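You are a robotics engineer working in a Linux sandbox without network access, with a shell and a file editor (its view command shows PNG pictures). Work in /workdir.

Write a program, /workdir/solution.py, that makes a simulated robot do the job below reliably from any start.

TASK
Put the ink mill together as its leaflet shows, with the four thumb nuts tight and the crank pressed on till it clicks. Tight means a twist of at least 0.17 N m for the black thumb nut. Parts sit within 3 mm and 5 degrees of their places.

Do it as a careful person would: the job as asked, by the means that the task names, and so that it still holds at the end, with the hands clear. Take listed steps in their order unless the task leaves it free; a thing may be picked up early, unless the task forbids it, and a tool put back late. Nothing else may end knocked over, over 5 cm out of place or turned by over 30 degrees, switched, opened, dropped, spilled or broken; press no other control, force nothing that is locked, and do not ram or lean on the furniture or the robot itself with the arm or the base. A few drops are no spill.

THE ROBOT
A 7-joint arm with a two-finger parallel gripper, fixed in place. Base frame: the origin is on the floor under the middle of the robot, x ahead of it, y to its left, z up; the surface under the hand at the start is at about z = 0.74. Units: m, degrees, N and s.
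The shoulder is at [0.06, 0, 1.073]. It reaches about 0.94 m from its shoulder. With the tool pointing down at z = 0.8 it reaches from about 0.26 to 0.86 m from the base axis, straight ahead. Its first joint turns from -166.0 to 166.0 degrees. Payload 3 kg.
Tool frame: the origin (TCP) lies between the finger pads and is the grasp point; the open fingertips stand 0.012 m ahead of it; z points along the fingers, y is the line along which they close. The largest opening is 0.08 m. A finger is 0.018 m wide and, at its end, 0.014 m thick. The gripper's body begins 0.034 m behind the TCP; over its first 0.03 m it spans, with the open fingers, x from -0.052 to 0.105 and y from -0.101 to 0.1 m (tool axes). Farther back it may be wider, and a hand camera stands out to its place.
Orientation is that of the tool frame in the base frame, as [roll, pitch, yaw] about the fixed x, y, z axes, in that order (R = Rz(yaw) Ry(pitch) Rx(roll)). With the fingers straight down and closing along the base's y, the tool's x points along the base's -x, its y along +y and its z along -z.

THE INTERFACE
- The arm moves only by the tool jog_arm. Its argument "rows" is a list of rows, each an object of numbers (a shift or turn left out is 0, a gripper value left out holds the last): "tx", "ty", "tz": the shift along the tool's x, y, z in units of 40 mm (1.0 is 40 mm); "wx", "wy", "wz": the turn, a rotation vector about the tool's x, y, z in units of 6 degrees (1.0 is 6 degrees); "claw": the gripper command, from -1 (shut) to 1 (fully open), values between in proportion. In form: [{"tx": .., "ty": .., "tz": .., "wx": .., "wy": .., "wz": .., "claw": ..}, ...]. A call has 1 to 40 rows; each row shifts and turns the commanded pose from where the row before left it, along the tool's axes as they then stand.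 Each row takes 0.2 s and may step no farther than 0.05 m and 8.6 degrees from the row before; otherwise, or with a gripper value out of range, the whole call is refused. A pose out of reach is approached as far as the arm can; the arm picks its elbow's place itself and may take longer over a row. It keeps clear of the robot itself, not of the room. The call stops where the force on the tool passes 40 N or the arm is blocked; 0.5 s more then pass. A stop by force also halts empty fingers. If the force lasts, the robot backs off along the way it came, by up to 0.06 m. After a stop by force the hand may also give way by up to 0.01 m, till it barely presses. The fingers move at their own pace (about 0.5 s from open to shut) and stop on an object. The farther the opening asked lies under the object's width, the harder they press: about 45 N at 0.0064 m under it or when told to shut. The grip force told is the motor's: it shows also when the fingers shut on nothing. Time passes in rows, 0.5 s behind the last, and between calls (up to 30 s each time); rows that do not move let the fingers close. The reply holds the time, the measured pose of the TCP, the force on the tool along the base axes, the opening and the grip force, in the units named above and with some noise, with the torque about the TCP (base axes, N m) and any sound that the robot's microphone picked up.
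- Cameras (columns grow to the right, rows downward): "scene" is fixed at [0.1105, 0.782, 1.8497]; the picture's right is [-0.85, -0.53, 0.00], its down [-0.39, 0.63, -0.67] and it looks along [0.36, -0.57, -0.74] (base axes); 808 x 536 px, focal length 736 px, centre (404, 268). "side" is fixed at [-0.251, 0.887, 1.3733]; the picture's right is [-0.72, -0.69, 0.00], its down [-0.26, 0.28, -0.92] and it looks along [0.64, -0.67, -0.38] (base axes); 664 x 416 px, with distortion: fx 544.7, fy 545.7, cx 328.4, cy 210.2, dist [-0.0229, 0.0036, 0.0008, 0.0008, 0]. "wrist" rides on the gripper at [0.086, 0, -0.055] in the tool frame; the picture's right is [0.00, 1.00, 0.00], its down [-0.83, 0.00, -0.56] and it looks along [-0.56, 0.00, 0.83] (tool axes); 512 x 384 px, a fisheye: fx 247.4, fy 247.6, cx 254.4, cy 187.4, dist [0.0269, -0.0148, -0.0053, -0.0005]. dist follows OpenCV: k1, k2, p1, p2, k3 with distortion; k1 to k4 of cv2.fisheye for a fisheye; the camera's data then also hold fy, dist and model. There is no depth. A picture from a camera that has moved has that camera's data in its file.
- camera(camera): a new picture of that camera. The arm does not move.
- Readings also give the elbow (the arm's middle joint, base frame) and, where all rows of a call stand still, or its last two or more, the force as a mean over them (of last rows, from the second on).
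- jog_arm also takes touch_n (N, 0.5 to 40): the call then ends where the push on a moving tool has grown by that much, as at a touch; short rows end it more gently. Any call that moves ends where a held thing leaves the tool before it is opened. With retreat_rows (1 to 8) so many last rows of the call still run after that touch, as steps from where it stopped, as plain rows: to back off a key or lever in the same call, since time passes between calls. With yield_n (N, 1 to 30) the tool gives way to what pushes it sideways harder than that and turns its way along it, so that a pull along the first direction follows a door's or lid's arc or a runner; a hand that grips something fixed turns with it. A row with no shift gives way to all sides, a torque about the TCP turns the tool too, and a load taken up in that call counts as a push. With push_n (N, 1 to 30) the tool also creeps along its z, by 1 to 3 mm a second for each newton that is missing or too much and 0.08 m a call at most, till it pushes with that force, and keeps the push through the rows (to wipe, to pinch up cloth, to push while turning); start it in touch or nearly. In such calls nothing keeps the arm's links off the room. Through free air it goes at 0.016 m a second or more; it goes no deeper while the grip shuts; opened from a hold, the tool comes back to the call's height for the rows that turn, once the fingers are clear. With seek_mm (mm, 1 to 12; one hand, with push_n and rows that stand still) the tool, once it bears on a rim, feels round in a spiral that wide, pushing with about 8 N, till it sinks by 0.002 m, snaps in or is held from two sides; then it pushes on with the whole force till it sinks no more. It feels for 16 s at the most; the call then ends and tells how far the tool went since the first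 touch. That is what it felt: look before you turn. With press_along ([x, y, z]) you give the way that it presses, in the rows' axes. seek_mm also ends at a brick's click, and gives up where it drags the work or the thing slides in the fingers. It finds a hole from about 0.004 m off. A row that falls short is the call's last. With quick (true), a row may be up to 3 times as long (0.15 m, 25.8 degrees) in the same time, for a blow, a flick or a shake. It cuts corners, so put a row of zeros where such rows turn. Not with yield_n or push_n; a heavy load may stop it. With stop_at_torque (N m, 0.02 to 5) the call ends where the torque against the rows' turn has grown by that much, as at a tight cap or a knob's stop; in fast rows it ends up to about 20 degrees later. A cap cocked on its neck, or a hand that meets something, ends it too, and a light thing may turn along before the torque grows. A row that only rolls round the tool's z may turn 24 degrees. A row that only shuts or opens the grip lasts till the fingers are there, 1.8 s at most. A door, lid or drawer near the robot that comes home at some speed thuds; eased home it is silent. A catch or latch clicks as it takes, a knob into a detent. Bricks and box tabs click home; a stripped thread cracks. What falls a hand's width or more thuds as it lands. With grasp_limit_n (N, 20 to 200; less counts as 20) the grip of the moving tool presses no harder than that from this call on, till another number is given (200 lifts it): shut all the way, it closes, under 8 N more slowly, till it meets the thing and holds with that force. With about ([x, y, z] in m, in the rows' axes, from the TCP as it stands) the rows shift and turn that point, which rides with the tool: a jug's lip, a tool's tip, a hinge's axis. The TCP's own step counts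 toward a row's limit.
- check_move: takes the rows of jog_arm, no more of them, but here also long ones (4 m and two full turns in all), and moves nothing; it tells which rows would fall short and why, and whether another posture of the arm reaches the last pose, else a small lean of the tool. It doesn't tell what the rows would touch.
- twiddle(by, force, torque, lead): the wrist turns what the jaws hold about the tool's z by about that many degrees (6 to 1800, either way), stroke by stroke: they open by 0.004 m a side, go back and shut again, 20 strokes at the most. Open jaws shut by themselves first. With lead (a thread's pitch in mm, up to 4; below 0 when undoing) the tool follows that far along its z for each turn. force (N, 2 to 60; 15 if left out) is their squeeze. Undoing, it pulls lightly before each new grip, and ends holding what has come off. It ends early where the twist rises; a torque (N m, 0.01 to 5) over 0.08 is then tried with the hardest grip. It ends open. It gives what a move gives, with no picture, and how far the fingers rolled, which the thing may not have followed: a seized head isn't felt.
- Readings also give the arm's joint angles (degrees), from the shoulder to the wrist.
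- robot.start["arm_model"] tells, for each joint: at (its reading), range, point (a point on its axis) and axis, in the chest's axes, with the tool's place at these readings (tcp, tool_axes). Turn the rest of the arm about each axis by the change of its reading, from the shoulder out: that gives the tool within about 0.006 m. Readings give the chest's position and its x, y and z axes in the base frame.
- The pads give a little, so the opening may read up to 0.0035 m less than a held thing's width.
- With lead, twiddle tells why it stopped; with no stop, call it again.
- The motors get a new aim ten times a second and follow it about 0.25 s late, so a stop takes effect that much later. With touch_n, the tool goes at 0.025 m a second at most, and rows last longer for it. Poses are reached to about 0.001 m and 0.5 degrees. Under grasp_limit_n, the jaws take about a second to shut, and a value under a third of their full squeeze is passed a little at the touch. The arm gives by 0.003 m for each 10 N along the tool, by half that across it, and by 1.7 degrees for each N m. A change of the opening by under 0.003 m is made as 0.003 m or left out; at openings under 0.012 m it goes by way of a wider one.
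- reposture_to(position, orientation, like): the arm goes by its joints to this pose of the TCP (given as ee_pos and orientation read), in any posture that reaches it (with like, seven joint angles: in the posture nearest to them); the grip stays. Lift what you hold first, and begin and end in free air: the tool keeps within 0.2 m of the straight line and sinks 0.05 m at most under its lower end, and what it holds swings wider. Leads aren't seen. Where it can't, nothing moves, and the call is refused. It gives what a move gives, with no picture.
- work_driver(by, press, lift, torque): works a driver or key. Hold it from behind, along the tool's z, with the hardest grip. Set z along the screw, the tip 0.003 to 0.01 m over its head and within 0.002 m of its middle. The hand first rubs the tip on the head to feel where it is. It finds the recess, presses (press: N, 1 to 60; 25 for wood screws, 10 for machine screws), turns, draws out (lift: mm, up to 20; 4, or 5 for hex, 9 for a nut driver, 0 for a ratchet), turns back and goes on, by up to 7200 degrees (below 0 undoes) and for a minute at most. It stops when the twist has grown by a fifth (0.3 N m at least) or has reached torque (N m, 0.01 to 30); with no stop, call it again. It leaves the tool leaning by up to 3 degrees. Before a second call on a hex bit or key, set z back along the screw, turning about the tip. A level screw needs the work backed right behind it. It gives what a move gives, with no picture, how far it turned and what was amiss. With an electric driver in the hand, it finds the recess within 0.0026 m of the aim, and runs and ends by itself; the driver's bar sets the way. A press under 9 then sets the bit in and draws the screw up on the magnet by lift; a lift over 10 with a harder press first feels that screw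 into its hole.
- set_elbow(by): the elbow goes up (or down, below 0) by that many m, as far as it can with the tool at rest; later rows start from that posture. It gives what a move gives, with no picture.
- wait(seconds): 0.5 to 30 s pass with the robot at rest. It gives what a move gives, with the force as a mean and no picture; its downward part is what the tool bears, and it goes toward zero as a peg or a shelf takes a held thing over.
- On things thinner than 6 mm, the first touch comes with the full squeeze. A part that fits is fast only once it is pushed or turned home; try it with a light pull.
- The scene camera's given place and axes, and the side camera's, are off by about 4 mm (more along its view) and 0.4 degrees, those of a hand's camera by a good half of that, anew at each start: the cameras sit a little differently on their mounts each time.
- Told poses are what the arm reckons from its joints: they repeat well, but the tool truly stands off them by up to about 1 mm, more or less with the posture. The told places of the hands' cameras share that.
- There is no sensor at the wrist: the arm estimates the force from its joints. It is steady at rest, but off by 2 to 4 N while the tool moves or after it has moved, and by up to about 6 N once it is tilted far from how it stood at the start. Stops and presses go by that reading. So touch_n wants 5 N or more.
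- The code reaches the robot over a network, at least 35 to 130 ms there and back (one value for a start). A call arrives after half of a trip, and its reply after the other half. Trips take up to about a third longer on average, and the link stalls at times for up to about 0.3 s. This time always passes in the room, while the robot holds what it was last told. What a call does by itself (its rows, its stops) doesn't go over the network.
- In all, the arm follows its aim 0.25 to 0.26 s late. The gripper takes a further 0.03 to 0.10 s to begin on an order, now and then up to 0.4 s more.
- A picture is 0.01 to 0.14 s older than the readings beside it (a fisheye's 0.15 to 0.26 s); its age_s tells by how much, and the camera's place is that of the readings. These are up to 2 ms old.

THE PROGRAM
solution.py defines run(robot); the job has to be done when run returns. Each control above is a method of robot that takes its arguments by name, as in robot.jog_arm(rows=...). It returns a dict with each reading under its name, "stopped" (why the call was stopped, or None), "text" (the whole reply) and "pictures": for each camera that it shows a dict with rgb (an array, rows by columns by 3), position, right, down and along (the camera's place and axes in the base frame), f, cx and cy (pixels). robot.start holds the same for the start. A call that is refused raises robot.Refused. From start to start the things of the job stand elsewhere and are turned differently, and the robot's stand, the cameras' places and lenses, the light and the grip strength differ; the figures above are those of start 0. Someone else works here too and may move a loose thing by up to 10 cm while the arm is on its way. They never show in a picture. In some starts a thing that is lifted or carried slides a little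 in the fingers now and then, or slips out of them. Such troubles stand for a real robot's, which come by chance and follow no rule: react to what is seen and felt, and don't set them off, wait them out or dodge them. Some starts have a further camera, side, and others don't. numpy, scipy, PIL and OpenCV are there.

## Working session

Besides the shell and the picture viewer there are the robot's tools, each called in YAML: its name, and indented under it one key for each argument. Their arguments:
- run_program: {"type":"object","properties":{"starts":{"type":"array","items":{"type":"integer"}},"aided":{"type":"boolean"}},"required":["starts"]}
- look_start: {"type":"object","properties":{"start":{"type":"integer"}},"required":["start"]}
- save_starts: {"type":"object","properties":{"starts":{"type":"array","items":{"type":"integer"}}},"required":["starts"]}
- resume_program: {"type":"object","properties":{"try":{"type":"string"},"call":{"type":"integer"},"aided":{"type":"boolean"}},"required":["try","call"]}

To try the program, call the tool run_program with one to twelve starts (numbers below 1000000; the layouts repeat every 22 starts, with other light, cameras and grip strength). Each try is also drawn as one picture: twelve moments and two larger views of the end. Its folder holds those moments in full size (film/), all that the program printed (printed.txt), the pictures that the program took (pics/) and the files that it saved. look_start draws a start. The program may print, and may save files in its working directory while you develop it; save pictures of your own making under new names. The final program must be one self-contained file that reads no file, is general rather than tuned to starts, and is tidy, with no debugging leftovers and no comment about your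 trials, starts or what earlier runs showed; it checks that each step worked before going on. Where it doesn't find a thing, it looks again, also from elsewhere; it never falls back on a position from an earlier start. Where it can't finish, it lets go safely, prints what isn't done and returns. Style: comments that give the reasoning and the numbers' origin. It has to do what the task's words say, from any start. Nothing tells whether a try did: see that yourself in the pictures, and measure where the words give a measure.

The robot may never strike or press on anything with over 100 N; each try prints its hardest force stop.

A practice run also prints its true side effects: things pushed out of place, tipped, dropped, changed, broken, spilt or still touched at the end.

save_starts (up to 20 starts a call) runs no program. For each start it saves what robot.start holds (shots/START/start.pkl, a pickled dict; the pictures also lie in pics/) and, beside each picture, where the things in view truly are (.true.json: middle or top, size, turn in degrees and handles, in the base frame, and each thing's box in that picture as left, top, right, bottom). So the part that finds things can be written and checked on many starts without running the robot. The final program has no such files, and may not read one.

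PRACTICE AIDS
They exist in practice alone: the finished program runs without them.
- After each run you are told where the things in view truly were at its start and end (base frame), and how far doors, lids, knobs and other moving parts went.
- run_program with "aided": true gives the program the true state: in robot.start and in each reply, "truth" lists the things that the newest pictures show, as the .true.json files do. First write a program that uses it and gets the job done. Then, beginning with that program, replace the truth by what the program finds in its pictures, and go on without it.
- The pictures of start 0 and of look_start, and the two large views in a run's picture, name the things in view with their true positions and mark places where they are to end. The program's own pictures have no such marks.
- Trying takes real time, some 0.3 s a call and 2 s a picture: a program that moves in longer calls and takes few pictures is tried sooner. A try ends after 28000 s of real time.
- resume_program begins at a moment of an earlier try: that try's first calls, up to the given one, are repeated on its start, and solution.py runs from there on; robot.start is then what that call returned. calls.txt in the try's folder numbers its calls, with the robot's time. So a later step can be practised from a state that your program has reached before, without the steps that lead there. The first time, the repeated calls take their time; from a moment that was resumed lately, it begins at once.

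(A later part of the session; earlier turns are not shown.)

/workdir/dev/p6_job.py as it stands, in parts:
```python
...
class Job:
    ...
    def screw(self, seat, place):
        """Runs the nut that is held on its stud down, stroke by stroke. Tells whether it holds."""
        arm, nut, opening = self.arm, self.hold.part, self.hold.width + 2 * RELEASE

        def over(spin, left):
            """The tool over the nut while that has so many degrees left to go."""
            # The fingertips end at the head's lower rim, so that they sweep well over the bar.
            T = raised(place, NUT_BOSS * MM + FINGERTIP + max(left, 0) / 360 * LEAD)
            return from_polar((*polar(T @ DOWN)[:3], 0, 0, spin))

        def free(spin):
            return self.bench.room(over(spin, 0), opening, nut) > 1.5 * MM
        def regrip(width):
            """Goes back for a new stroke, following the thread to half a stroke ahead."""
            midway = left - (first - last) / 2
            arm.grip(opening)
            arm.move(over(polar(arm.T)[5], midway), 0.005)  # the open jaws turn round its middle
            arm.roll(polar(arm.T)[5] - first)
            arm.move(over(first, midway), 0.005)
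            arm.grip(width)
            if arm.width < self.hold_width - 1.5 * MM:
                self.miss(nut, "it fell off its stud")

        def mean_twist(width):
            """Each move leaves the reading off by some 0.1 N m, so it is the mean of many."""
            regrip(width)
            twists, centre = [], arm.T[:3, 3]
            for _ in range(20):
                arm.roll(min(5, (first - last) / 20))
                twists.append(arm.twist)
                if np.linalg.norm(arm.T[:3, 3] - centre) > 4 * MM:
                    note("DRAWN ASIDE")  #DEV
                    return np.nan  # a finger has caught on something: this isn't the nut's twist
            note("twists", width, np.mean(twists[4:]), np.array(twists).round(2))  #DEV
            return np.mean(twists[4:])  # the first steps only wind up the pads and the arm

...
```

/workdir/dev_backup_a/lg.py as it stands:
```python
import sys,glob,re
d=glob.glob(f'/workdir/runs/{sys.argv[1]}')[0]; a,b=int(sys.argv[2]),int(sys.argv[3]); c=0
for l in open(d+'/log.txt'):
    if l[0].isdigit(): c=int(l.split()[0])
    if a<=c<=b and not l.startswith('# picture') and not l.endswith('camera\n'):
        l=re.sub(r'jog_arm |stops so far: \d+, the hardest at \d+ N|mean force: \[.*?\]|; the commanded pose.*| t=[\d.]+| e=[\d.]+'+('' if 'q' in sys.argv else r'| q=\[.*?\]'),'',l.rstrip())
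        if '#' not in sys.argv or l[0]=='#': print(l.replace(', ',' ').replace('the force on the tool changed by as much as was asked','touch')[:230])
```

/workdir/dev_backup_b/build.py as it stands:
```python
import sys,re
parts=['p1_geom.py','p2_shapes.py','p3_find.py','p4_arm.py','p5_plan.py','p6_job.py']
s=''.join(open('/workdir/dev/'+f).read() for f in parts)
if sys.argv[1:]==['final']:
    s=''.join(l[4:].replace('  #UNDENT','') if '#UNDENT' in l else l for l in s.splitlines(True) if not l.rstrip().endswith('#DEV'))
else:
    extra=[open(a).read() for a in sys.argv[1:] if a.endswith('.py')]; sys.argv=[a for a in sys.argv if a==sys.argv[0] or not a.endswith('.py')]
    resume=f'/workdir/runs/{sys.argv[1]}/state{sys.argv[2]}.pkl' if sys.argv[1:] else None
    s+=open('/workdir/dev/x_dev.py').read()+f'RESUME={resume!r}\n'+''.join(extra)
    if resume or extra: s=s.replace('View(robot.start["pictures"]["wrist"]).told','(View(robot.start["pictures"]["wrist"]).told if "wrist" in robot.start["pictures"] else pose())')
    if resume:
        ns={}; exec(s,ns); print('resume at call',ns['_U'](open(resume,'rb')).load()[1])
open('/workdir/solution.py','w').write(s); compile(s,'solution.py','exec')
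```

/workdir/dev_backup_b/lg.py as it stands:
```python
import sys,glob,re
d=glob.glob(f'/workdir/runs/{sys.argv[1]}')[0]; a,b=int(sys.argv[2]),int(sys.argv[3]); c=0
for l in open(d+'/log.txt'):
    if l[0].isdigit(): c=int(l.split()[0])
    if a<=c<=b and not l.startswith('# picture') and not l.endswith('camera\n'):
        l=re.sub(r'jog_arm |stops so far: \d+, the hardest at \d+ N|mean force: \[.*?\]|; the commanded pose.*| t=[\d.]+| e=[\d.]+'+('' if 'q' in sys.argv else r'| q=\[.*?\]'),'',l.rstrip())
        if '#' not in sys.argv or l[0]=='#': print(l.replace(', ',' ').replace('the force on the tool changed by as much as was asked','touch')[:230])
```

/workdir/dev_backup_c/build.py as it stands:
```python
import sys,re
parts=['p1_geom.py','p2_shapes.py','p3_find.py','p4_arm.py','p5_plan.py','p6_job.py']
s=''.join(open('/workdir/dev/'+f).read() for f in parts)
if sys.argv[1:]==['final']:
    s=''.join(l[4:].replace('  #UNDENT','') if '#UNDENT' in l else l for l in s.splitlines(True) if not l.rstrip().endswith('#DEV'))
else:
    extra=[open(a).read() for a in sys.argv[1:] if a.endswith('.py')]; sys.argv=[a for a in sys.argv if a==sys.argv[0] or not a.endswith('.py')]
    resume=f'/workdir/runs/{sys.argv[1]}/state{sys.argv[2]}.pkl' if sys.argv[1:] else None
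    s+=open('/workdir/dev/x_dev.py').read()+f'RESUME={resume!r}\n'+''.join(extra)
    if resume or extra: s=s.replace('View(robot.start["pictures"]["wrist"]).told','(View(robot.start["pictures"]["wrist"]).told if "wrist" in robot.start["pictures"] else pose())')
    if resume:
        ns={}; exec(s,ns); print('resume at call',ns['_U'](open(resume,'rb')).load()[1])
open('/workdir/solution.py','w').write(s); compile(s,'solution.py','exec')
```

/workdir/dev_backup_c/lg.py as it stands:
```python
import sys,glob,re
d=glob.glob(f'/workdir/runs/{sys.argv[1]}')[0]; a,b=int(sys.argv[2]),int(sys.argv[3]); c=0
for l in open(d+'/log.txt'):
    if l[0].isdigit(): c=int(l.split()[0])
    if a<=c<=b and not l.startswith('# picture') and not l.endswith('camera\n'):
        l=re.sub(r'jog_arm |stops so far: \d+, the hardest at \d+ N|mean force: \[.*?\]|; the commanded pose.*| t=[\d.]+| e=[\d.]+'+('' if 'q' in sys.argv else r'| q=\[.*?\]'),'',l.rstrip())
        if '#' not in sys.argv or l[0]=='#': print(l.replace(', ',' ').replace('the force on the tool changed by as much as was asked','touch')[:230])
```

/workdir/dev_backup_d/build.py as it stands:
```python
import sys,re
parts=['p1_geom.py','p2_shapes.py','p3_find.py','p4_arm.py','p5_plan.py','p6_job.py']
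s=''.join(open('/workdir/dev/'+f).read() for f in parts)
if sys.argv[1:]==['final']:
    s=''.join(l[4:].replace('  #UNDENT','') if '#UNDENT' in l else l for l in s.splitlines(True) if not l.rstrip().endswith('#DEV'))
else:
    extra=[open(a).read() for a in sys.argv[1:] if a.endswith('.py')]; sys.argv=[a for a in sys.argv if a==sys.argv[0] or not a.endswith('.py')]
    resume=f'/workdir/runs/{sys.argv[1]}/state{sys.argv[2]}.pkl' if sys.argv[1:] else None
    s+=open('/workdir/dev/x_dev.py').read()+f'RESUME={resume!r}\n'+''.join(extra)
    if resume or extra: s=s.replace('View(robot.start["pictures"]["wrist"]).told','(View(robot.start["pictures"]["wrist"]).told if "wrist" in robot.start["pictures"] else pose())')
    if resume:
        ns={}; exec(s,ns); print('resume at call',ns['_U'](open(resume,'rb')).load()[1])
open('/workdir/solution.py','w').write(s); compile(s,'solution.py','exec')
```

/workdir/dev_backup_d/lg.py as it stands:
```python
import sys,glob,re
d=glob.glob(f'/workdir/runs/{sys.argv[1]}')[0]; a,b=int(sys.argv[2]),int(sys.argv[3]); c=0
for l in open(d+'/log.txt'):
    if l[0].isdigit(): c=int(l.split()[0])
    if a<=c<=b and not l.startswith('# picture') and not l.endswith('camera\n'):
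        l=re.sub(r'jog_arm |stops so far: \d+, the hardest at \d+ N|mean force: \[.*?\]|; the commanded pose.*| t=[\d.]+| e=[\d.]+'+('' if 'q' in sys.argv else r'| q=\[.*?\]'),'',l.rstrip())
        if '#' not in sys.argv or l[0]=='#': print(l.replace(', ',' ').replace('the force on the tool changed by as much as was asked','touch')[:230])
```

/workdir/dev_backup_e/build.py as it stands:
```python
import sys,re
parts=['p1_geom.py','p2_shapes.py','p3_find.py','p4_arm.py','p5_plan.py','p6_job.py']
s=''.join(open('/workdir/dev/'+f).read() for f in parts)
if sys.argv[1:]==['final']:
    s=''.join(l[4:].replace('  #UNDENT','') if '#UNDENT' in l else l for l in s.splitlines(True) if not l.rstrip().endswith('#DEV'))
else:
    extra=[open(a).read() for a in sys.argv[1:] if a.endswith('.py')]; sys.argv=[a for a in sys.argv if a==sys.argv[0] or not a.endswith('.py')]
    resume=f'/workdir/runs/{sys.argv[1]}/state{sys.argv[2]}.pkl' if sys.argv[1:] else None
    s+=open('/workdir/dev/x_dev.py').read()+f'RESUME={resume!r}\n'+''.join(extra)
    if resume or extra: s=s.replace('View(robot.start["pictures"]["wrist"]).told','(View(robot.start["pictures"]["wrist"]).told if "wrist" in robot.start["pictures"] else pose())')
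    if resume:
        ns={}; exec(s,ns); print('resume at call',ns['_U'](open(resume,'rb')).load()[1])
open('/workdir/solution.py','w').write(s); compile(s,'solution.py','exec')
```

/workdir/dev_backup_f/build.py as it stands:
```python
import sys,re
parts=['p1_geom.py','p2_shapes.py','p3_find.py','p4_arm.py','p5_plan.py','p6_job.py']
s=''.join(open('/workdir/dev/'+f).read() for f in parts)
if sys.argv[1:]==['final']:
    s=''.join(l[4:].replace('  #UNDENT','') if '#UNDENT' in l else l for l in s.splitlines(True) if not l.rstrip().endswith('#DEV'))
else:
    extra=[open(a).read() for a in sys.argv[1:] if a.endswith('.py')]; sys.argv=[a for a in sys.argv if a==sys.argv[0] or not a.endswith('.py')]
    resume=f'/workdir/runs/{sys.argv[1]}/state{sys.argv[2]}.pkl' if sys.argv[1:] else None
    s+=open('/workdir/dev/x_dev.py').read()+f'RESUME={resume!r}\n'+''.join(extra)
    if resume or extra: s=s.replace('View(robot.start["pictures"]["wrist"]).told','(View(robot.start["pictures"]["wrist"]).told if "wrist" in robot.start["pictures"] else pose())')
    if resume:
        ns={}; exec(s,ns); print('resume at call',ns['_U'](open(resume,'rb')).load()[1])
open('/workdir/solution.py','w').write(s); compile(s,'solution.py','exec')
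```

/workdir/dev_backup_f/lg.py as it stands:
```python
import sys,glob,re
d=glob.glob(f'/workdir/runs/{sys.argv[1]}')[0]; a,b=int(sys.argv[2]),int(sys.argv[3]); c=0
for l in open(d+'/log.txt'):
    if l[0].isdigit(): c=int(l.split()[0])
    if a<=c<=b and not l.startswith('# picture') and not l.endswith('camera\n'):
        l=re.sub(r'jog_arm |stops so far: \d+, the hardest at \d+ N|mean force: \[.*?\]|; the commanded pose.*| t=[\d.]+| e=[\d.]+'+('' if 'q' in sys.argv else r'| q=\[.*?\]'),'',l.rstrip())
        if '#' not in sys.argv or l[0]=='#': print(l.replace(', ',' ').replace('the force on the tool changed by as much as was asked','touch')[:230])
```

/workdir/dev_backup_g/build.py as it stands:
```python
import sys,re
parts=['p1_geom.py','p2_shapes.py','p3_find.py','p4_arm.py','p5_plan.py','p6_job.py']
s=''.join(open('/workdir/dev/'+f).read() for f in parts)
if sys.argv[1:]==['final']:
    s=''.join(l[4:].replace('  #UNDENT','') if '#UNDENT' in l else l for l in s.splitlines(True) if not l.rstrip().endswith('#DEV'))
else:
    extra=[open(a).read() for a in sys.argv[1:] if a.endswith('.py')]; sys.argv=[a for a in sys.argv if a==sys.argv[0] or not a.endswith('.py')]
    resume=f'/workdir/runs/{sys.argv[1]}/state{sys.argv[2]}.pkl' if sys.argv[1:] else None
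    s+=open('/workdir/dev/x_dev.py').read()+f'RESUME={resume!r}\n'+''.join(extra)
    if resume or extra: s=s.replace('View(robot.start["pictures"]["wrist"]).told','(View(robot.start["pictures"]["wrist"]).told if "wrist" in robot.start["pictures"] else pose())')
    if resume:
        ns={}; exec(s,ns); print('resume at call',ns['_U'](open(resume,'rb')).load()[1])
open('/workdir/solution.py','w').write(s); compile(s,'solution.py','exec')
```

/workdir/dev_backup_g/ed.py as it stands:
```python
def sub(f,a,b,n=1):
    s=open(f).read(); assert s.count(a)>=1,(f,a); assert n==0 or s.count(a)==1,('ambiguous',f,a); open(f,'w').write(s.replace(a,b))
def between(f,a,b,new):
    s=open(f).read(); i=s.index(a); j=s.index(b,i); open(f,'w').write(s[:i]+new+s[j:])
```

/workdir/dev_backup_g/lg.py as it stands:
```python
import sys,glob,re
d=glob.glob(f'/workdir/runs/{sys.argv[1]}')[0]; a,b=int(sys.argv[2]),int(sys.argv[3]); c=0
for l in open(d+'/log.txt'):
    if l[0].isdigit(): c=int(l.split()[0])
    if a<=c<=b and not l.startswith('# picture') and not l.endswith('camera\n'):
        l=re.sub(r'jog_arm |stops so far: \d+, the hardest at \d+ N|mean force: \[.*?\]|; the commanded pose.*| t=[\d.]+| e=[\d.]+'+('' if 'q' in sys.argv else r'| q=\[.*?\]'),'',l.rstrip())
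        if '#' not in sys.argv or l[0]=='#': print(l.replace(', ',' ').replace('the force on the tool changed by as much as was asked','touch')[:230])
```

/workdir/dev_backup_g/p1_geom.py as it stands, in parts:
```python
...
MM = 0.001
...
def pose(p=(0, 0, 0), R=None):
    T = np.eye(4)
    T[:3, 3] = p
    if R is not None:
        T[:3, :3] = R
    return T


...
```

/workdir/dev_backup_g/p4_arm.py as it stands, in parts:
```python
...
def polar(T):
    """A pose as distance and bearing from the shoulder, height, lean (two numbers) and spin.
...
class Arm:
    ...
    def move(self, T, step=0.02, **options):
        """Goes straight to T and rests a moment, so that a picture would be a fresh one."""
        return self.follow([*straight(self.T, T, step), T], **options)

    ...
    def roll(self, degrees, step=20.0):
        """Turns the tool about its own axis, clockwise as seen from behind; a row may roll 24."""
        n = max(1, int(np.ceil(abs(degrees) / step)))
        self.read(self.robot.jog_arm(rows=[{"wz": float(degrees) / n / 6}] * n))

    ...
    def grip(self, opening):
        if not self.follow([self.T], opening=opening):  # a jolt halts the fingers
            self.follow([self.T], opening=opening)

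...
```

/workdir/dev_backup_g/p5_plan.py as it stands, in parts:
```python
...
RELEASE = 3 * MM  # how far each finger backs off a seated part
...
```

```bash
cd /workdir/dev && python lg.py 036_start110 462 545 | cut -c1-190; echo; python lg.py 036_start104 600 700 | grep -n "" | head -5; grep -n "step 1[56]" ../runs/036_start104/log.txt
```

```text
# frame 0.84 [0.2 0.2 0.1 | 0.1 -0.1 0.1]
# seated 0.994 0.723 (0.982 1) [0.2 1.3 0.7 | 0.9 -0.2 0.0]
# ======== step 14 call 462 cpu 83.3
463 ((rows 28)) p=[0.6828 0.131 0.8097] F=[1.0 -1.2 0.2] M=[0.13 0.08 0.17] w=0.0366 g=0.1
# close look thumb nut 0.942 [-2.1 2.1 0.0 | -0.0 -0.0 -0.1]
465 ((rows 12)) p=[0.6807 0.1319 0.8101] F=[2.2 1.2 1.8] M=[-0.2 0.2 0.07] w=0.0366 g=0.0
# close look thumb nut 0.955 [0.2 -0.4 0.0 | -0.0 -0.0 0.0]
# take 0.844 True 0.0234 0.037 [0.635 12 0.755 0 -0 -72.1] skew 2.18e-15 [-3.48e-09 -3.64e-10 14.5]
467 ((rows 2)) p=[0.6802 0.1328 0.7992] F=[1.0 -0.5 0.0] M=[0.07 0.09 0.04] w=0.0366 g=0.1
468 ((rows 9) (touch_n 6)) p=[0.6812 0.1321 0.7547] F=[0.5 -0.4 1.2] M=[0.08 0.1 0.04] w=0.0366 g=0.0
469 ((rows 1)) p=[0.6811 0.132 0.7546] F=[0.5 -0.4 1.2] M=[0.08 0.11 0.03] w=0.0229 g=39.3 
# gripped 0.0229 [-0.4 0.3 -0.1 | -0.0 0.2 0.2]
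470 ((rows 5)) p=[0.6809 0.132 0.7948] F=[3.0 -1.2 0.1] M=[0.12 0.14 -0.07] w=0.0229 g=39.1
# in hand 0.0229 0.871 [0.0 -0.1 0.0 | 0.0 -0.2 -0.0]
472 ((rows 15)) p=[0.7336 -0.0726 0.8611] F=[1.5 0.0 0.7] M=[-0.06 0.13 0.1] w=0.0229 g=39.0
# in hand 0.0229 0.945 [-0.5 0.2 0.3 | 0.0 -0.1 0.0]
# frame 0.756 [-1.6 0.8 1.5 | 0.0 -0.0 0.2]
474 ((rows 4) (touch_n 6)) p=[0.7326 -0.0727 0.8478] F=[-0.1 -0.3 1.2] M=[0.0 -0.06 0.12] w=0.0229 g=39.1
475 ((rows 2)) p=[0.7315 -0.0723 0.849] F=[0.6 0.2 0.4] M=[0.01 -0.05 0.1] w=0.0229 g=39.2
476 ((rows 2)) p=[0.7325 -0.0713 0.8478] F=[0.4 1.4 0.7] M=[-0.2 -0.05 0.03] w=0.0229 g=39.1
477 ((rows 2)) p=[0.7319 -0.0726 0.8478] F=[1.4 1.3 0.7] M=[-0.17 0.1 0.03] w=0.0229 g=38.9
478 ((rows 2)) p=[0.7316 -0.0716 0.8489] F=[1.3 1.3 0.3] M=[-0.19 0.0 -0.09] w=0.0229 g=38.9
479 ((rows 5) (touch_n 6)) p=[0.7323 -0.0713 0.8445] F=[0.7 1.1 -0.3] M=[-0.14 -0.01 0.04] w=0.0229 g=38.4 stopped in row 4: touch
# felt 7.9 [-0.1 0.7 -7.9 | 0.4 0.3 0.1] [0.7 1.1 -0.3]
480 ((rows 13)) p=[0.7336 -0.0726 0.8445] F=[1.9 0.0 0.9] M=[-0.05 0.29 -0.02] w=0.0229 g=39.2
481 ((rows 1)) p=[0.7337 -0.0724 0.8443] F=[1.6 -0.2 1.1] M=[-0.08 0.23 0.0] w=0.03 g=0.2 
482 ((rows 2)) p=[0.7315 -0.0718 0.8449] F=[1.7 -0.1 0.9] M=[0.04 0.27 -0.09] w=0.03 g=0.1
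483 ((rows 13)) p=[0.7313 -0.0718 0.845] F=[0.2 0.4 -0.3] M=[-0.04 -0.14 0.06] w=0.03 g=0.0
484 ((rows 2)) p=[0.7323 -0.0719 0.8451] F=[0.8 0.4 0.0] M=[-0.16 0.08 -0.01] w=0.03 g=0.1
485 ((rows 1)) p=[0.7321 -0.0734 0.8451] F=[-0.8 -2.7 0.6] M=[0.0 0.15 -0.07] w=0.0233 g=18.8 
486 ((rows 13)) p=[0.7334 -0.0734 0.8442] F=[4.5 -3.5 1.3] M=[-0.02 0.0 0.06] w=0.0229 g=17.0
487 ((rows 1)) p=[0.7327 -0.0724 0.8453] F=[0.2 0.2 1.4] M=[-0.01 -0.07 0.01] w=0.03 g=0.1 
488 ((rows 2)) p=[0.7328 -0.0714 0.8442] F=[0.0 -0.9 1.9] M=[0.05 -0.2 0.21] w=0.03 g=0.2
489 ((rows 14)) p=[0.7319 -0.0718 0.8435] F=[1.5 0.0 1.1] M=[-0.07 -0.06 -0.07] w=0.03 g=0.0
490 ((rows 2)) p=[0.7322 -0.0716 0.8452] F=[2.7 0.1 1.4] M=[0.02 0.27 -0.01] w=0.03 g=0.0
491 ((rows 1)) p=[0.7318 -0.073 0.8453] F=[1.5 -2.0 1.7] M=[-0.01 0.41 0.0] w=0.0233 g=19.3 
492 ((rows 13)) p=[0.7329 -0.0743 0.8443] F=[4.6 -4.5 -0.3] M=[0.04 0.09 0.08] w=0.0229 g=16.8
493 ((rows 1)) p=[0.733 -0.0743 0.8444] F=[0.9 -0.1 0.0] M=[-0.07 -0.08 0.03] w=0.03 g=0.0 
494 ((rows 2)) p=[0.7317 -0.0695 0.8441] F=[0.3 -1.3 0.5] M=[0.16 -0.02 0.17] w=0.03 g=0.0
495 ((rows 14)) p=[0.7316 -0.0697 0.8441] F=[1.3 -0.3 -0.2] M=[-0.14 0.05 -0.04] w=0.03 g=0.6
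496 ((rows 2)) p=[0.7321 -0.0716 0.8442] F=[0.5 -1.2 1.2] M=[-0.09 0.02 -0.01] w=0.03 g=0.1
497 ((rows 1)) p=[0.7315 -0.0731 0.8441] F=[-0.6 -3.4 1.3] M=[0.09 0.12 0.1] w=0.0229 g=19.9 
498 ((rows 13)) p=[0.7331 -0.0755 0.843] F=[4.7 -4.7 1.5] M=[-0.11 0.17 0.16] w=0.0229 g=19.8
499 ((rows 1)) p=[0.7332 -0.0755 0.8431] F=[1.2 -0.9 1.3] M=[0.18 0.12 0.03] w=0.03 g=0.0 
500 ((rows 2)) p=[0.7316 -0.0683 0.8439] F=[-0.8 -0.4 1.0] M=[0.01 -0.31 -0.05] w=0.03 g=0.0
501 ((rows 14)) p=[0.7305 -0.0698 0.8433] F=[0.5 -2.7 1.3] M=[-0.13 0.25 -0.03] w=0.03 g=1.4
502 ((rows 2)) p=[0.733 -0.0701 0.8433] F=[1.0 -3.0 1.4] M=[0.06 -0.09 -0.04] w=0.03 g=0.7
503 ((rows 1)) p=[0.7324 -0.0734 0.8431] F=[1.2 -8.4 0.6] M=[0.25 0.21 0.07] w=0.0229 g=18.7 
504 ((rows 13)) p=[0.7331 -0.0749 0.842] F=[4.7 -9.1 -1.3] M=[0.12 0.15 -0.17] w=0.0229 g=17.8
505 ((rows 1)) p=[0.7331 -0.0749 0.8421] F=[1.8 -1.2 -1.3] M=[0.1 0.2 -0.14] w=0.03 g=0.0 
506 ((rows 2)) p=[0.7317 -0.0675 0.8435] F=[-0.4 -0.5 -0.1] M=[0.11 -0.23 -0.12] w=0.03 g=0.1
507 ((rows 14)) p=[0.732 -0.0696 0.8437] F=[-0.7 -3.7 1.3] M=[-0.02 0.13 0.01] w=0.0303 g=1.8
508 ((rows 2)) p=[0.7318 -0.0698 0.8418] F=[-0.2 -2.2 0.7] M=[0.12 -0.12 -0.14] w=0.03 g=0.6
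509 ((rows 1)) p=[0.7307 -0.073 0.8413] F=[-4.4 -7.2 2.4] M=[0.08 0.03 -0.01] w=0.0229 g=18.5 
510 ((rows 13)) p=[0.7328 -0.0759 0.8408] F=[5.9 -9.4 0.9] M=[-0.24 0.21 -0.06] w=0.0229 g=19.6
511 ((rows 1)) p=[0.7328 -0.076 0.8407] F=[1.7 0.9 0.9] M=[-0.11 0.23 -0.04] w=0.03 g=0.1 
512 ((rows 2)) p=[0.732 -0.0657 0.8421] F=[2.5 -0.2 1.9] M=[-0.03 0.16 0.05] w=0.03 g=0.0
513 ((rows 14)) p=[0.7307 -0.0693 0.8418] F=[-4.2 -5.3 0.9] M=[-0.06 -0.01 -0.1] w=0.0307 g=2.6
514 ((rows 2)) p=[0.7329 -0.0701 0.8417] F=[-2.3 -3.4 0.0] M=[-0.17 -0.01 -0.09] w=0.0303 g=1.8
515 ((rows 1)) p=[0.7319 -0.0733 0.8415] F=[-4.4 -7.8 0.8] M=[-0.08 0.04 0.07] w=0.0229 g=18.8 
516 ((rows 13)) p=[0.733 -0.0751 0.8406] F=[2.6 -12.7 2.0] M=[-0.12 0.05 0.11] w=0.0229 g=18.5
517 ((rows 1)) p=[0.733 -0.0751 0.8405] F=[0.3 0.1 1.5] M=[0.03 0.12 0.13] w=0.03 g=0.1 
518 ((rows 2)) p=[0.7322 -0.0649 0.8421] F=[-0.8 -1.3 1.6] M=[0.06 -0.19 -0.07] w=0.03 g=0.1
519 ((rows 14)) p=[0.7306 -0.0692 0.8424] F=[-4.3 -6.2 1.5] M=[0.13 0.12 -0.04] w=0.0307 g=3.0
520 ((rows 2)) p=[0.734 -0.0704 0.8411] F=[-1.0 -5.1 2.3] M=[0.09 0.19 -0.02] w=0.0303 g=2.8
521 ((rows 1)) p=[0.7331 -0.0736 0.8411] F=[-2.5 -11.7 2.9] M=[0.16 0.28 0.03] w=0.0229 g=18.5 
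522 ((rows 13)) p=[0.7333 -0.0744 0.8399] F=[2.1 -10.5 -0.7] M=[0.02 0.14 0.01] w=0.0229 g=17.8
523 ((rows 1)) p=[0.7332 -0.0745 0.8398] F=[2.6 -0.7 -0.8] M=[0.08 0.32 0.01] w=0.03 g=0.0 
524 ((rows 2)) p=[0.7334 -0.0651 0.8412] F=[3.7 -0.9 -0.2] M=[0.0 0.16 -0.17] w=0.03 g=0.1
525 ((rows 14)) p=[0.7326 -0.0697 0.8404] F=[-0.5 -5.9 2.5] M=[-0.1 0.28 -0.06] w=0.0307 g=3.1
526 ((rows 2)) p=[0.7329 -0.0699 0.8404] F=[2.2 -4.2 0.4] M=[-0.16 0.21 0.09] w=0.0303 g=2.2
527 ((rows 1)) p=[0.7318 -0.073 0.8403] F=[-0.4 -9.5 1.0] M=[0.16 0.3 0.01] w=0.0229 g=19.4 
528 ((rows 32)) p=[0.7335 -0.0749 0.8394] F=[5.6 -11.8 -0.6] M=[-0.02 0.21 -0.18] w=0.0229 g=18.9
529 ((rows 1)) p=[0.7335 -0.0749 0.8394] F=[1.1 -0.1 -0.9] M=[-0.02 0.15 -0.02] w=0.03 g=0.1 
530 ((rows 2)) p=[0.7315 -0.0649 0.841] F=[0.2 -0.5 -0.1] M=[0.05 -0.14 -0.12] w=0.03 g=0.1
531 ((rows 13)) p=[0.7298 -0.0689 0.8406] F=[-2.6 -7.2 0.5] M=[0.1 0.28 -0.03] w=0.0307 g=2.7
532 ((rows 2)) p=[0.7326 -0.0701 0.8398] F=[-2.6 -5.5 0.9] M=[-0.01 0.19 0.01] w=0.0303 g=2.5
533 ((rows 1)) p=[0.7327 -0.0701 0.8399] F=[-2.5 -5.5 0.8] M=[-0.02 0.18 0.01] w=0.0303 g=2.0 
534 ((rows 1)) p=[0.7338 -0.0702 0.8398] F=[-1.4 -6.5 0.3] M=[0.04 -0.01 -0.05] w=0.0303 g=2.3
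535 ((rows 1)) p=[0.7339 -0.0703 0.8398] F=[-1.0 -5.1 0.9] M=[-0.12 -0.06 0.0] w=0.0303 g=1.5
536 ((rows 1)) p=[0.7337 -0.07 0.8397] F=[-1.0 -6.2 0.5] M=[0.02 -0.05 0.05] w=0.0303 g=2.1
537 ((rows 1)) p=[0.7339 -0.0701 0.8396] F=[0.2 -4.4 -0.5] M=[-0.01 0.13 0.12] w=0.0303 g=1.5
538 ((rows 1)) p=[0.734 -0.0699 0.8396] F=[-0.8 -3.8 -0.8] M=[0.08 -0.08 0.04] w=0.0303 g=1.8
539 ((rows 1)) p=[0.7342 -0.0695 0.8396] F=[0.0 -2.9 -0.5] M=[-0.18 0.15 0.1] w=0.0303 g=1.7
540 ((rows 1)) p=[0.7343 -0.0688 0.8398] F=[-0.7 -2.8 -0.7] M=[-0.14 -0.04 0.07] w=0.0303 g=1.5
541 ((rows 1)) p=[0.7337 -0.0679 0.8394] F=[-0.7 -1.1 2.0] M=[0.07 0.15 -0.06] w=0.03 g=1.8
542 ((rows 1)) p=[0.7337 -0.0679 0.8392] F=[-0.1 -1.5 0.0] M=[0.04 -0.13 0.05] w=0.03 g=0.0
543 ((rows 1)) p=[0.7342 -0.0676 0.8393] F=[-2.4 -1.4 0.0] M=[0.01 0.03 0.12] w=0.0303 g=1.1
544 ((rows 1)) p=[0.7342 -0.0679 0.8393] F=[-0.1 -0.5 1.6] M=[0.07 -0.13 -0.05] w=0.03 g=0.1
545 ((rows 1)) p=[0.7343 -0.0676 0.8394] F=[1.2 -0.7 -0.2] M=[-0.03 0.02 -0.02] w=0.03 g=0.0

1:600 ((rows 2)) p=[0.3779 -0.4732 0.8422] F=[-0.1 -0.4 -1.0] M=[0.09 0.05 -0.03] w=0.0293 g=0.0
2:601 ((rows 1)) p=[0.3784 -0.4732 0.8422] F=[0.3 0.2 -0.8] M=[0.04 0.08 -0.02] w=0.0236 g=19.5 
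3:602 ((rows 13)) p=[0.3791 -0.4711 0.8417] F=[0.1 4.3 -0.3] M=[0.1 -0.03 -0.13] w=0.0236 g=19.2
4:603 ((rows 1)) p=[0.3791 -0.4712 0.8418] F=[0.9 0.4 -0.4] M=[0.05 0.17 -0.07] w=0.0293 g=0.1 
5:604 ((rows 2)) p=[0.3774 -0.4749 0.8416] F=[0.6 -0.5 -0.6] M=[0.27 0.17 -0.06] w=0.0293 g=0.1
851:# ======== step 15 call 579 cpu 72
1300:# ======== step 16 call 997 cpu 75.9
```

```bash
cd /workdir/dev && sed -n 1,60p p5_plan.py; grep -n "def room" -A22 p5_plan.py
```

```text
# ---------------------------------------------------------------- planning

WORK_AREA = 0.5  # round the frame; the neighbour's things stand beyond it
AMPLE = 12 * MM  # room for the hand that covers the errors of the arm and of the pictures
RELEASE = 3 * MM  # how far each finger backs off a seated part
TALLEST = 0.135  # the finished mill (115 mm) and some air
HOVER = 0.055  # over a grip: the fingertips clear the part and the camera is near it
NEARBY = (0.03, 20)  # m and degrees: so short a way is gone straight
LINE_UP = 18  # mm before its narrow fit, where a part stops to be looked at: room for a slide

# Plans are weighed by cost. One point is 7 mm less room than the 10 mm that
# are wanted, or 10 degrees of skew, or 33 degrees of lean.
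DETOUR = 5.0  # taking a part twice
AWKWARD = 0.7 * DETOUR  # from here on it pays to look for something better

# Manners of gripping: by how many degrees the line of closing is turned and
# tilted off the part's own, and by how many mm the hand stays back. The bolder
# ones are for the rim of the arm's reach, and are only tried above a cost.
SQUARE = [(0, 0, 0)]
SKEWED = [(0, 0, 7), (0, 0, 11), (0, 0, 19), *sorted({
    (k * twist, j * tilt, back) for j in SIDES for k in SIDES for twist, tilt, back in (
        (0, 8, 0), (0, 16, 0), (0, 24, 0), (0, 32, 0), (15, 0, 0), (15, 12, 0), (15, 24, 0),
        (30, 0, 0), (30, 12, 0), (15, 0, 17), (30, 0, 17))})]
SHALLOW = [(twist, tilt, 7) for twist in range(-30, 31, 6) for tilt in range(-28, 29, 4)]
MANNERS = ((SQUARE, 0), (SKEWED, AWKWARD), (SHALLOW, 2 * DETOUR))
LEANS = range(-60, 61, 10)  # about the line of closing; beyond, the hand's body meets the table


@dataclasses.dataclass(eq=False)
class Part:
    kind: Kind
    T: np.ndarray
    mark: float = 1.0
    known: bool = True  # there is no doubt what it is and which way round it lies
    studied: bool = False  # it has been looked at from close by
    surveyed: bool = False  # so has what stands round it
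    fitted: bool = False  # it is in the mill, or isn't to be moved at all
    jams: int = 0  # how often it wouldn't go in with its present grip
    faults: int = 0  # how often it was seen to sit badly in the mill
    detours: int = 0  # how often it was put down, upright, for a new grip
    failed: list = dataclasses.field(default_factory=list)  # grips that didn't work


@dataclasses.dataclass(eq=False)
class Seat:
    """A part's place in the mill's axes, and how it goes in."""
    kind: Kind
    at: tuple  # mm
    entry: float  # mm before that place, where the narrow fit begins
    turns: tuple = (pose(), turn(EZ, 180))  # the turns of the part that are all the same
    way: tuple = (0, 0, -1)
    short: float = 0.0  # mm before that place, where the fingers have to let go
    proud: float = 0.0  # mm before that place, from where it is screwed or clicked home
    tilt: float = 21.0  # the most that the tool may lean there

    def poses(self, frame):
        return [frame @ pose(np.array(self.at) * MM) @ R for R in self.turns]

196:    def room(self, T, opening, but=None):
197-        """How far hand and forearm keep from the table, walls and known things, up to AMPLE."""
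198-        hand, back = hand_shape(round(opening, 3)), inv(T)
199-        corners, (elbow, wrist) = apply(T, hand.corners), posture(T)[:2]
200-        way = unit(elbow - wrist)
201-
202-        def away(points):
203-            off = points - wrist - np.outer(np.maximum((points - wrist) @ way, 0), way)
204-            return np.minimum(-hand.depth(apply(back, points)),
205-                              np.linalg.norm(off, axis=1) - FOREARM_RADIUS)
206-
207-        # The fingertips have to come near the table; the rest should keep off it.
208-        least = min(AMPLE, corners[hand.corners[:, 2] < 0, 2].min() - TABLE_Z - 3 * MM,
209-                    self.inside_edges(corners, walls=True),
210-                    min(wrist[2] - TABLE_Z, self.inside_edges(wrist, walls=True)) - FOREARM_RADIUS)
211-        parts = [part for part in self.parts if part is not but]
212-        for part, far in zip(parts, away(np.array([apply(p.T, p.kind.middle) for p in parts]))):
213-            margin = 5 * MM * (part is self.leaflet)  # its top is seen from afar only
214-            if least > max(far - part.kind.radius - margin, 0):
215-                points = apply(part.T, part.kind.points[::4 if part is self.leaflet else 1])
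216-                points = points[points[:, 2] > corners[:, 2].min() - AMPLE]
217-                least = min(least, away(points).min(initial=1) - margin)
218-        return least
```

```bash
cd /workdir/dev && python - <<'E'
from ed import *
f='p6_job.py'
sub(f,'''            midway = left - (first - last) / 2
            arm.grip(opening)
            arm.move(over(polar(arm.T)[5], midway), 0.005)  # the open jaws turn round its middle
            arm.roll(polar(arm.T)[5] - first)
            arm.move(over(first, midway), 0.005)
''','''            start, stopped = over(first, left - (first - last) / 2), arm.stopped
            arm.grip(opening)
            if stopped:  # the hand may have been drawn aside, and it has to turn round the nut
                arm.move(pose(start[:3, 3], arm.T[:3, :3]), 0.005)
            arm.roll(polar(arm.T)[5] - first)
            arm.move(start, 0.005)
''')
sub(f,'''        arm, nut, opening = self.arm, self.hold.part, self.hold.width + 2 * RELEASE
''','''        arm, nut = self.arm, self.hold.part
        # The hand may be 3 mm off the stud, and a finger that brushed the nut would turn it back.
        opening = self.hold.width + 2 * 7 * MM
''')
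sub(f,"centre) > 4 * MM:","centre) > 5 * MM:")
E
grep -n "def screw" -A62 p6_job.py; python build.py 036_start110 14
```

```text
406:    def screw(self, seat, place):
407-        """Runs the nut that is held on its stud down, stroke by stroke. Tells whether it holds."""
408-        arm, nut = self.arm, self.hold.part
409-        # The hand may be 3 mm off the stud, and a finger that brushed the nut would turn it back.
410-        opening = self.hold.width + 2 * 7 * MM
411-
412-        def over(spin, left):
413-            """The tool over the nut while that has so many degrees left to go."""
414-            # The fingertips end at the head's lower rim, so that they sweep well over the bar.
415-            T = raised(place, NUT_BOSS * MM + FINGERTIP + max(left, 0) / 360 * LEAD)
416-            return from_polar((*polar(T @ DOWN)[:3], 0, 0, spin))
417-
418-        def free(spin):
419-            return self.bench.room(over(spin, 0), opening, nut) > 1.5 * MM
420-
421-        def regrip(width):
422-            """Goes back for a new stroke, following the thread to half a stroke ahead."""
423-            start, stopped = over(first, left - (first - last) / 2), arm.stopped
424-            arm.grip(opening)
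425-            if stopped:  # the hand may have been drawn aside, and it has to turn round the nut
426-                arm.move(pose(start[:3, 3], arm.T[:3, :3]), 0.005)
427-            arm.roll(polar(arm.T)[5] - first)
428-            arm.move(start, 0.005)
429-            arm.grip(width)
430-            if arm.width < self.hold_width - 1.5 * MM:
431-                self.miss(nut, "it fell off its stud")
432-
433-        def mean_twist(width):
434-            """Each move leaves the reading off by some 0.1 N m, so it is the mean of many."""
435-            regrip(width)
436-            twists, centre = [], arm.T[:3, 3]
437-            for _ in range(20):
438-                arm.roll(min(5, (first - last) / 20))
439-                twists.append(arm.twist)
440-                if np.linalg.norm(arm.T[:3, 3] - centre) > 5 * MM:
441-                    note("DRAWN ASIDE")  #DEV
442-                    return np.nan  # a finger has caught on something: this isn't the nut's twist
443-            note("twists", width, np.mean(twists[4:]), np.array(twists).round(2))  #DEV
444-            return np.mean(twists[4:])  # the first steps only wind up the pads and the arm
445-
446-        # A stroke is as long as the hand has room between the mill, the leaflet and the other nuts.
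447-        first = max(itertools.takewhile(free, range(0, 171, 10)), default=30)
448-        last = min(itertools.takewhile(free, range(0, -91, -10)), default=-30)
449-        # The thread is started before the nut is let go. It may sit off the tool's axis till then.
450-        stroke = np.arange(7, max(polar(arm.T)[5] - last, 10), 7)
451-        arm.follow([about(place[:3, 3], turn(EZ, -a)) @ arm.T for a in stroke])
452-        left = THREAD - stroke[-1]
453-        while left > 0:
454-            regrip(self.hold_width - 2 * MM)  # about 20 N
455-            arm.roll(min(first - last, left), 20 if left > 0.15 * THREAD else 8)  # slowly at last
456-            left -= first - last
457-        # With the hardest grip the pads slip well over the twist that is asked for, and before the
458-        # thread strips. The same stroke with open jaws tells what the reading is without a load.
459-        for _ in range(12):
460-            idle = mean_twist(opening)
461-            if mean_twist(0) - idle > TIGHT:
462-                return True
463-        print("A thumb nut may not be tight.")
464-        return self.is_fast(seat)
465-
466-    def fasten(self, seat, place):
467-        """Screws or clicks the held part home, if it needs that. Tells whether it worked."""
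468-        if seat.kind is NUT:
resume at call 462
```

resume_program:
  try: "036_start110"
  call: 462

```text
start 110: the program ran to its end; ended at 1280 s after 295 calls; force stops 0; side effects: none; picture: runs/037_start110/film.png
truly, at the start (base frame, m): blue catch dish middle [0.429, -0.026, 0.748], turned 94.0 degrees; brass bearing block middle [0.57, 0.304, 0.751], turned 136.0 degrees; brass bearing block middle [0.548, 0.218, 0.751], turned -97.0 degrees; brass bearing block middle [0.805, 0.072, 0.751], turned -39.0 degrees; brass bearing block middle [0.804, -0.085, 0.751], turned -58.0 degrees; brass bearing block middle [0.712, 0.382, 0.751], turned 174.0 degrees; brass bearing block middle [0.503, 0.331, 0.751], turned -12.0 degrees; white roller middle [0.679, -0.223, 0.764], turned 180.0 degrees; white roller middle [0.803, -0.225, 0.764], turned 180.0 degrees; grey drive roller middle [0.739, -0.232, 0.764], turned -1.0 degrees; cap bar middle [0.432, 0.198, 0.751], turned 50.0 degrees; cap bar middle [0.763, 0.221, 0.751], turned -35.0 degrees; copper hopper middle [0.905, 0.253, 0.758], turned 4.0 degrees; red gear guard middle [0.706, -0.366, 0.777], turned -92.0 degrees; black thumb nut middle [0.612, 0.143, 0.748], turned -144.0 degrees; black thumb nut middle [0.803, 0.342, 0.748], turned -76.0 degrees
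truly, at the end (base frame, m): blue catch dish middle [0.63, -0.02, 0.76], turned -91.0 degrees; brass bearing block middle [0.63, -0.074, 0.797], turned 90.0 degrees; brass bearing block middle [0.704, -0.074, 0.797], turned 90.0 degrees; brass bearing block middle [0.63, 0.034, 0.797], turned -90.0 degrees; brass bearing block middle [0.667, 0.035, 0.797], turned -90.0 degrees; brass bearing block middle [0.704, 0.035, 0.797], turned 90.0 degrees; brass bearing block middle [0.667, -0.074, 0.797], turned -90.0 degrees; white roller middle [0.705, -0.011, 0.802], turned -180.0 degrees; white roller middle [0.631, -0.012, 0.802], turned -180.0 degrees; grey drive roller middle [0.667, -0.019, 0.802], turned -180.0 degrees; cap bar middle [0.666, -0.074, 0.819], turned -90.0 degrees; cap bar middle [0.667, 0.035, 0.819], turned 90.0 degrees; copper hopper middle [0.686, -0.02, 0.839], turned 90.0 degrees; red gear guard middle [0.667, 0.059, 0.789], turned -90.0 degrees; black thumb nut middle [0.601, -0.074, 0.829], turned 125.0 degrees; black thumb nut middle [0.601, 0.034, 0.829], turned -53.0 degrees
```

```bash
cd /workdir/dev && python lg.py 037_start110 0 1400 '#' | grep "twists\|step 1[2-6]" | cut -c1-170; python lg.py 037_start110 480 530 | cut -c1-130; python lg.py 036_start104 590 660 | cut -c1-130 | grep -n "g=[1-4]\.\|g=0.[5-9]" | head
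```

```text
# ======== step 14 call 462 cpu 0.77
# twists 0.0374 0.0282 [-0.11 -0.05 0.11 0.03 0.16 0.04 -0.1 0 0.11 0.11 -0.06 -0.07 -0.05 -0.01 0.07 0.04 0.1 0.02 0.11 -0.02]
# twists 0 0.241 [0.15 0.02 0.07 0.12 0.11 0.32 0.14 0.21 0.39 0.4 0.32 0.46 0.2 0.14 0.08 0.16 0.24 0.4 0.15 0.15]
# ======== step 15 call 569 cpu 4.02
# twists 0.0374 -0.009 [-0.08 0.11 0.06 0.06 0.07 0.08 -0.12 0.03 -0.03 -0.11 -0.1 0 -0.16 -0.05 -0.02 -0.04 0.04 0.05 0.1 0.12]
# twists 0 0.217 [0.01 0.2 0.08 0.15 0.06 0.36 0.3 0.1 0.06 -0.01 0.19 0.45 0.36 0.29 0.21 0.13 -0.02 0.14 0.53 0.32]
# ======== step 16 call 672 cpu 8.07
480 ((rows 13)) p=[0.7324 -0.0708 0.8423] F=[0.7 -0.1 0.1] M=[-0.04 0.07 -0.01] w=0.0377 g=0.1
481 ((rows 2)) p=[0.7336 -0.0728 0.844] F=[1.1 0.9 1.7] M=[-0.24 -0.01 -0.01] w=0.0377 g=0.1
482 ((rows 1)) p=[0.7331 -0.0738 0.8441] F=[2.0 -1.4 0.9] M=[-0.3 0.02 0.05] w=0.0233 g=19.0 
483 ((rows 13)) p=[0.7332 -0.074 0.843] F=[5.1 -2.9 2.4] M=[0.0 0.29 -0.12] w=0.0233 g=19.0
484 ((rows 1)) p=[0.7329 -0.0727 0.8443] F=[1.8 -1.4 1.0] M=[0.25 0.05 -0.06] w=0.0374 g=0.0 
485 ((rows 14)) p=[0.7327 -0.0723 0.8438] F=[1.6 0.4 -0.2] M=[-0.08 0.04 -0.03] w=0.0374 g=0.0
486 ((rows 2)) p=[0.7339 -0.073 0.8438] F=[0.5 -1.9 1.2] M=[0.06 0.02 0.08] w=0.0374 g=0.1
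487 ((rows 1)) p=[0.734 -0.0738 0.8438] F=[1.8 -3.5 1.3] M=[-0.06 0.07 -0.04] w=0.0229 g=18.5 
488 ((rows 13)) p=[0.7334 -0.0737 0.8426] F=[-0.7 -1.8 1.4] M=[0.04 0.2 -0.11] w=0.0229 g=17.6
489 ((rows 1)) p=[0.7335 -0.0728 0.8431] F=[2.9 0.0 0.6] M=[-0.14 0.21 0.01] w=0.0377 g=0.0 
490 ((rows 14)) p=[0.7337 -0.0732 0.8434] F=[0.9 0.3 -0.4] M=[0.01 -0.07 0.07] w=0.0377 g=0.1
491 ((rows 2)) p=[0.7333 -0.0726 0.8422] F=[0.6 0.1 -1.2] M=[0.04 -0.02 0.05] w=0.0377 g=0.0
492 ((rows 1)) p=[0.7331 -0.0737 0.842] F=[2.0 -1.6 -1.7] M=[-0.13 -0.13 -0.02] w=0.0233 g=19.5 
493 ((rows 13)) p=[0.7333 -0.0738 0.8414] F=[4.3 -2.5 1.9] M=[-0.01 0.06 0.11] w=0.0233 g=18.5
494 ((rows 1)) p=[0.7329 -0.0731 0.8426] F=[1.6 -0.2 1.1] M=[0.06 0.07 0.13] w=0.0374 g=0.0 
495 ((rows 14)) p=[0.7334 -0.0733 0.8428] F=[3.0 -0.8 0.6] M=[0.06 0.29 -0.05] w=0.0374 g=0.0
496 ((rows 2)) p=[0.733 -0.0732 0.8414] F=[2.1 1.0 0.9] M=[-0.1 0.27 -0.06] w=0.0374 g=0.1
497 ((rows 1)) p=[0.7332 -0.0738 0.8416] F=[3.5 -1.5 1.2] M=[-0.11 0.3 0.05] w=0.0237 g=19.1 
498 ((rows 13)) p=[0.7332 -0.074 0.8408] F=[3.9 -0.7 1.7] M=[-0.16 0.08 0.0] w=0.0233 g=18.4
499 ((rows 1)) p=[0.733 -0.0725 0.8412] F=[1.0 1.1 0.4] M=[-0.01 -0.08 -0.02] w=0.0374 g=0.0 
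500 ((rows 14)) p=[0.733 -0.0733 0.8412] F=[0.2 0.1 0.3] M=[-0.07 -0.03 -0.12] w=0.0374 g=0.0
501 ((rows 2)) p=[0.7328 -0.0732 0.8412] F=[0.5 0.5 1.1] M=[-0.06 0.14 -0.13] w=0.0374 g=0.0
502 ((rows 1)) p=[0.7328 -0.0737 0.8411] F=[-2.2 -2.2 2.9] M=[-0.02 0.01 -0.03] w=0.0229 g=18.0 
503 ((rows 13)) p=[0.7333 -0.0742 0.8401] F=[3.8 -4.5 0.1] M=[-0.01 -0.2 -0.03] w=0.0229 g=17.9
504 ((rows 1)) p=[0.7333 -0.0742 0.8401] F=[-1.2 -0.1 0.1] M=[0.07 -0.24 -0.01] w=0.0377 g=0.0 
505 ((rows 14)) p=[0.7332 -0.0734 0.8414] F=[1.3 -0.9 0.5] M=[-0.06 0.1 -0.1] w=0.0377 g=0.1
506 ((rows 2)) p=[0.733 -0.0723 0.84] F=[-0.1 0.4 0.8] M=[-0.09 -0.21 0.01] w=0.0377 g=0.1
507 ((rows 1)) p=[0.7325 -0.0735 0.8398] F=[-2.1 -3.2 1.2] M=[0.01 -0.1 0.02] w=0.0233 g=19.2 
508 ((rows 13)) p=[0.7332 -0.0744 0.8388] F=[1.9 -5.7 2.0] M=[0.06 0.07 0.1] w=0.0233 g=18.8
509 ((rows 1)) p=[0.7332 -0.0744 0.8388] F=[0.9 -0.9 2.2] M=[0.02 0.08 0.13] w=0.0374 g=0.0 
510 ((rows 14)) p=[0.7331 -0.0728 0.8408] F=[0.1 -0.2 -0.5] M=[-0.04 0.0 -0.04] w=0.0374 g=0.1
511 ((rows 2)) p=[0.7332 -0.0723 0.8391] F=[0.3 -0.1 -0.3] M=[-0.15 0.07 -0.01] w=0.0374 g=0.1
512 ((rows 1)) p=[0.7328 -0.0736 0.8391] F=[-2.0 -1.7 0.4] M=[-0.06 0.08 -0.01] w=0.0237 g=19.3 
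513 ((rows 13)) p=[0.7333 -0.0744 0.8381] F=[0.5 -4.1 -0.1] M=[0.14 0.09 0.11] w=0.0237 g=18.3
514 ((rows 1)) p=[0.7337 -0.072 0.8393] F=[0.7 0.8 -1.3] M=[-0.1 -0.01 -0.18] w=0.0374 g=0.0 
515 ((rows 14)) p=[0.7328 -0.0727 0.8388] F=[-1.8 -2.0 0.3] M=[0.22 -0.07 -0.09] w=0.0374 g=0.0
516 ((rows 2)) p=[0.7332 -0.0726 0.839] F=[-0.9 -1.0 1.0] M=[0.15 0.01 -0.02] w=0.0374 g=0.0
517 ((rows 1)) p=[0.733 -0.0737 0.8389] F=[-1.9 -3.5 0.2] M=[-0.05 0.05 -0.1] w=0.0229 g=18.7 
518 ((rows 32)) p=[0.7333 -0.0742 0.8381] F=[0.0 -3.9 1.1] M=[-0.03 0.26 0.02] w=0.0229 g=19.3
519 ((rows 1)) p=[0.734 -0.0727 0.839] F=[1.3 -1.7 0.4] M=[0.2 0.01 0.03] w=0.0377 g=0.0 
520 ((rows 13)) p=[0.7336 -0.0731 0.8387] F=[0.3 -0.3 1.1] M=[0.1 -0.08 -0.01] w=0.0377 g=0.1
521 ((rows 2)) p=[0.7333 -0.0721 0.8388] F=[-0.7 -0.7 1.8] M=[0.08 -0.12 -0.02] w=0.0377 g=0.1
522 ((rows 1)) p=[0.7333 -0.0721 0.8388] F=[-0.6 -0.7 1.9] M=[0.09 -0.12 -0.02] w=0.0377 g=0.0 
523 ((rows 1)) p=[0.7332 -0.072 0.8386] F=[0.6 -1.7 1.9] M=[0.07 -0.09 -0.11] w=0.0377 g=0.1
524 ((rows 1)) p=[0.7331 -0.0724 0.8384] F=[-0.1 -1.2 -0.3] M=[0.13 -0.07 -0.05] w=0.0377 g=0.0
525 ((rows 1)) p=[0.7331 -0.072 0.8384] F=[-2.0 -1.0 0.9] M=[-0.02 -0.11 0.11] w=0.0377 g=0.1
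526 ((rows 1)) p=[0.7332 -0.0723 0.8384] F=[0.4 -0.5 0.0] M=[-0.01 0.0 0.03] w=0.0377 g=0.0
527 ((rows 1)) p=[0.7331 -0.0725 0.8384] F=[-0.2 0.3 -0.2] M=[-0.11 -0.06 0.16] w=0.0377 g=0.0
528 ((rows 1)) p=[0.733 -0.0726 0.8384] F=[0.3 -1.0 1.0] M=[0.24 0.06 0.04] w=0.0377 g=0.0
529 ((rows 1)) p=[0.733 -0.0727 0.8384] F=[2.3 0.3 0.5] M=[0.01 0.21 -0.1] w=0.0377 g=0.0
530 ((rows 1)) p=[0.7328 -0.0721 0.8385] F=[0.1 -0.6 1.1] M=[0.15 -0.07 0.0] w=0.0377 g=0.0
42:629 ((rows 14)) p=[0.3765 -0.4761 0.8389] F=[3.5 0.4 -1.3] M=[-0.03 -0.04 -0.12] w=0.0296 g=1.1
54:641 ((rows 14)) p=[0.3763 -0.4756 0.8377] F=[0.7 0.9 -0.5] M=[0.04 -0.02 -0.01] w=0.0296 g=1.2
```

```bash
cd /workdir/dev && python build.py
```

```text
(no output)
```

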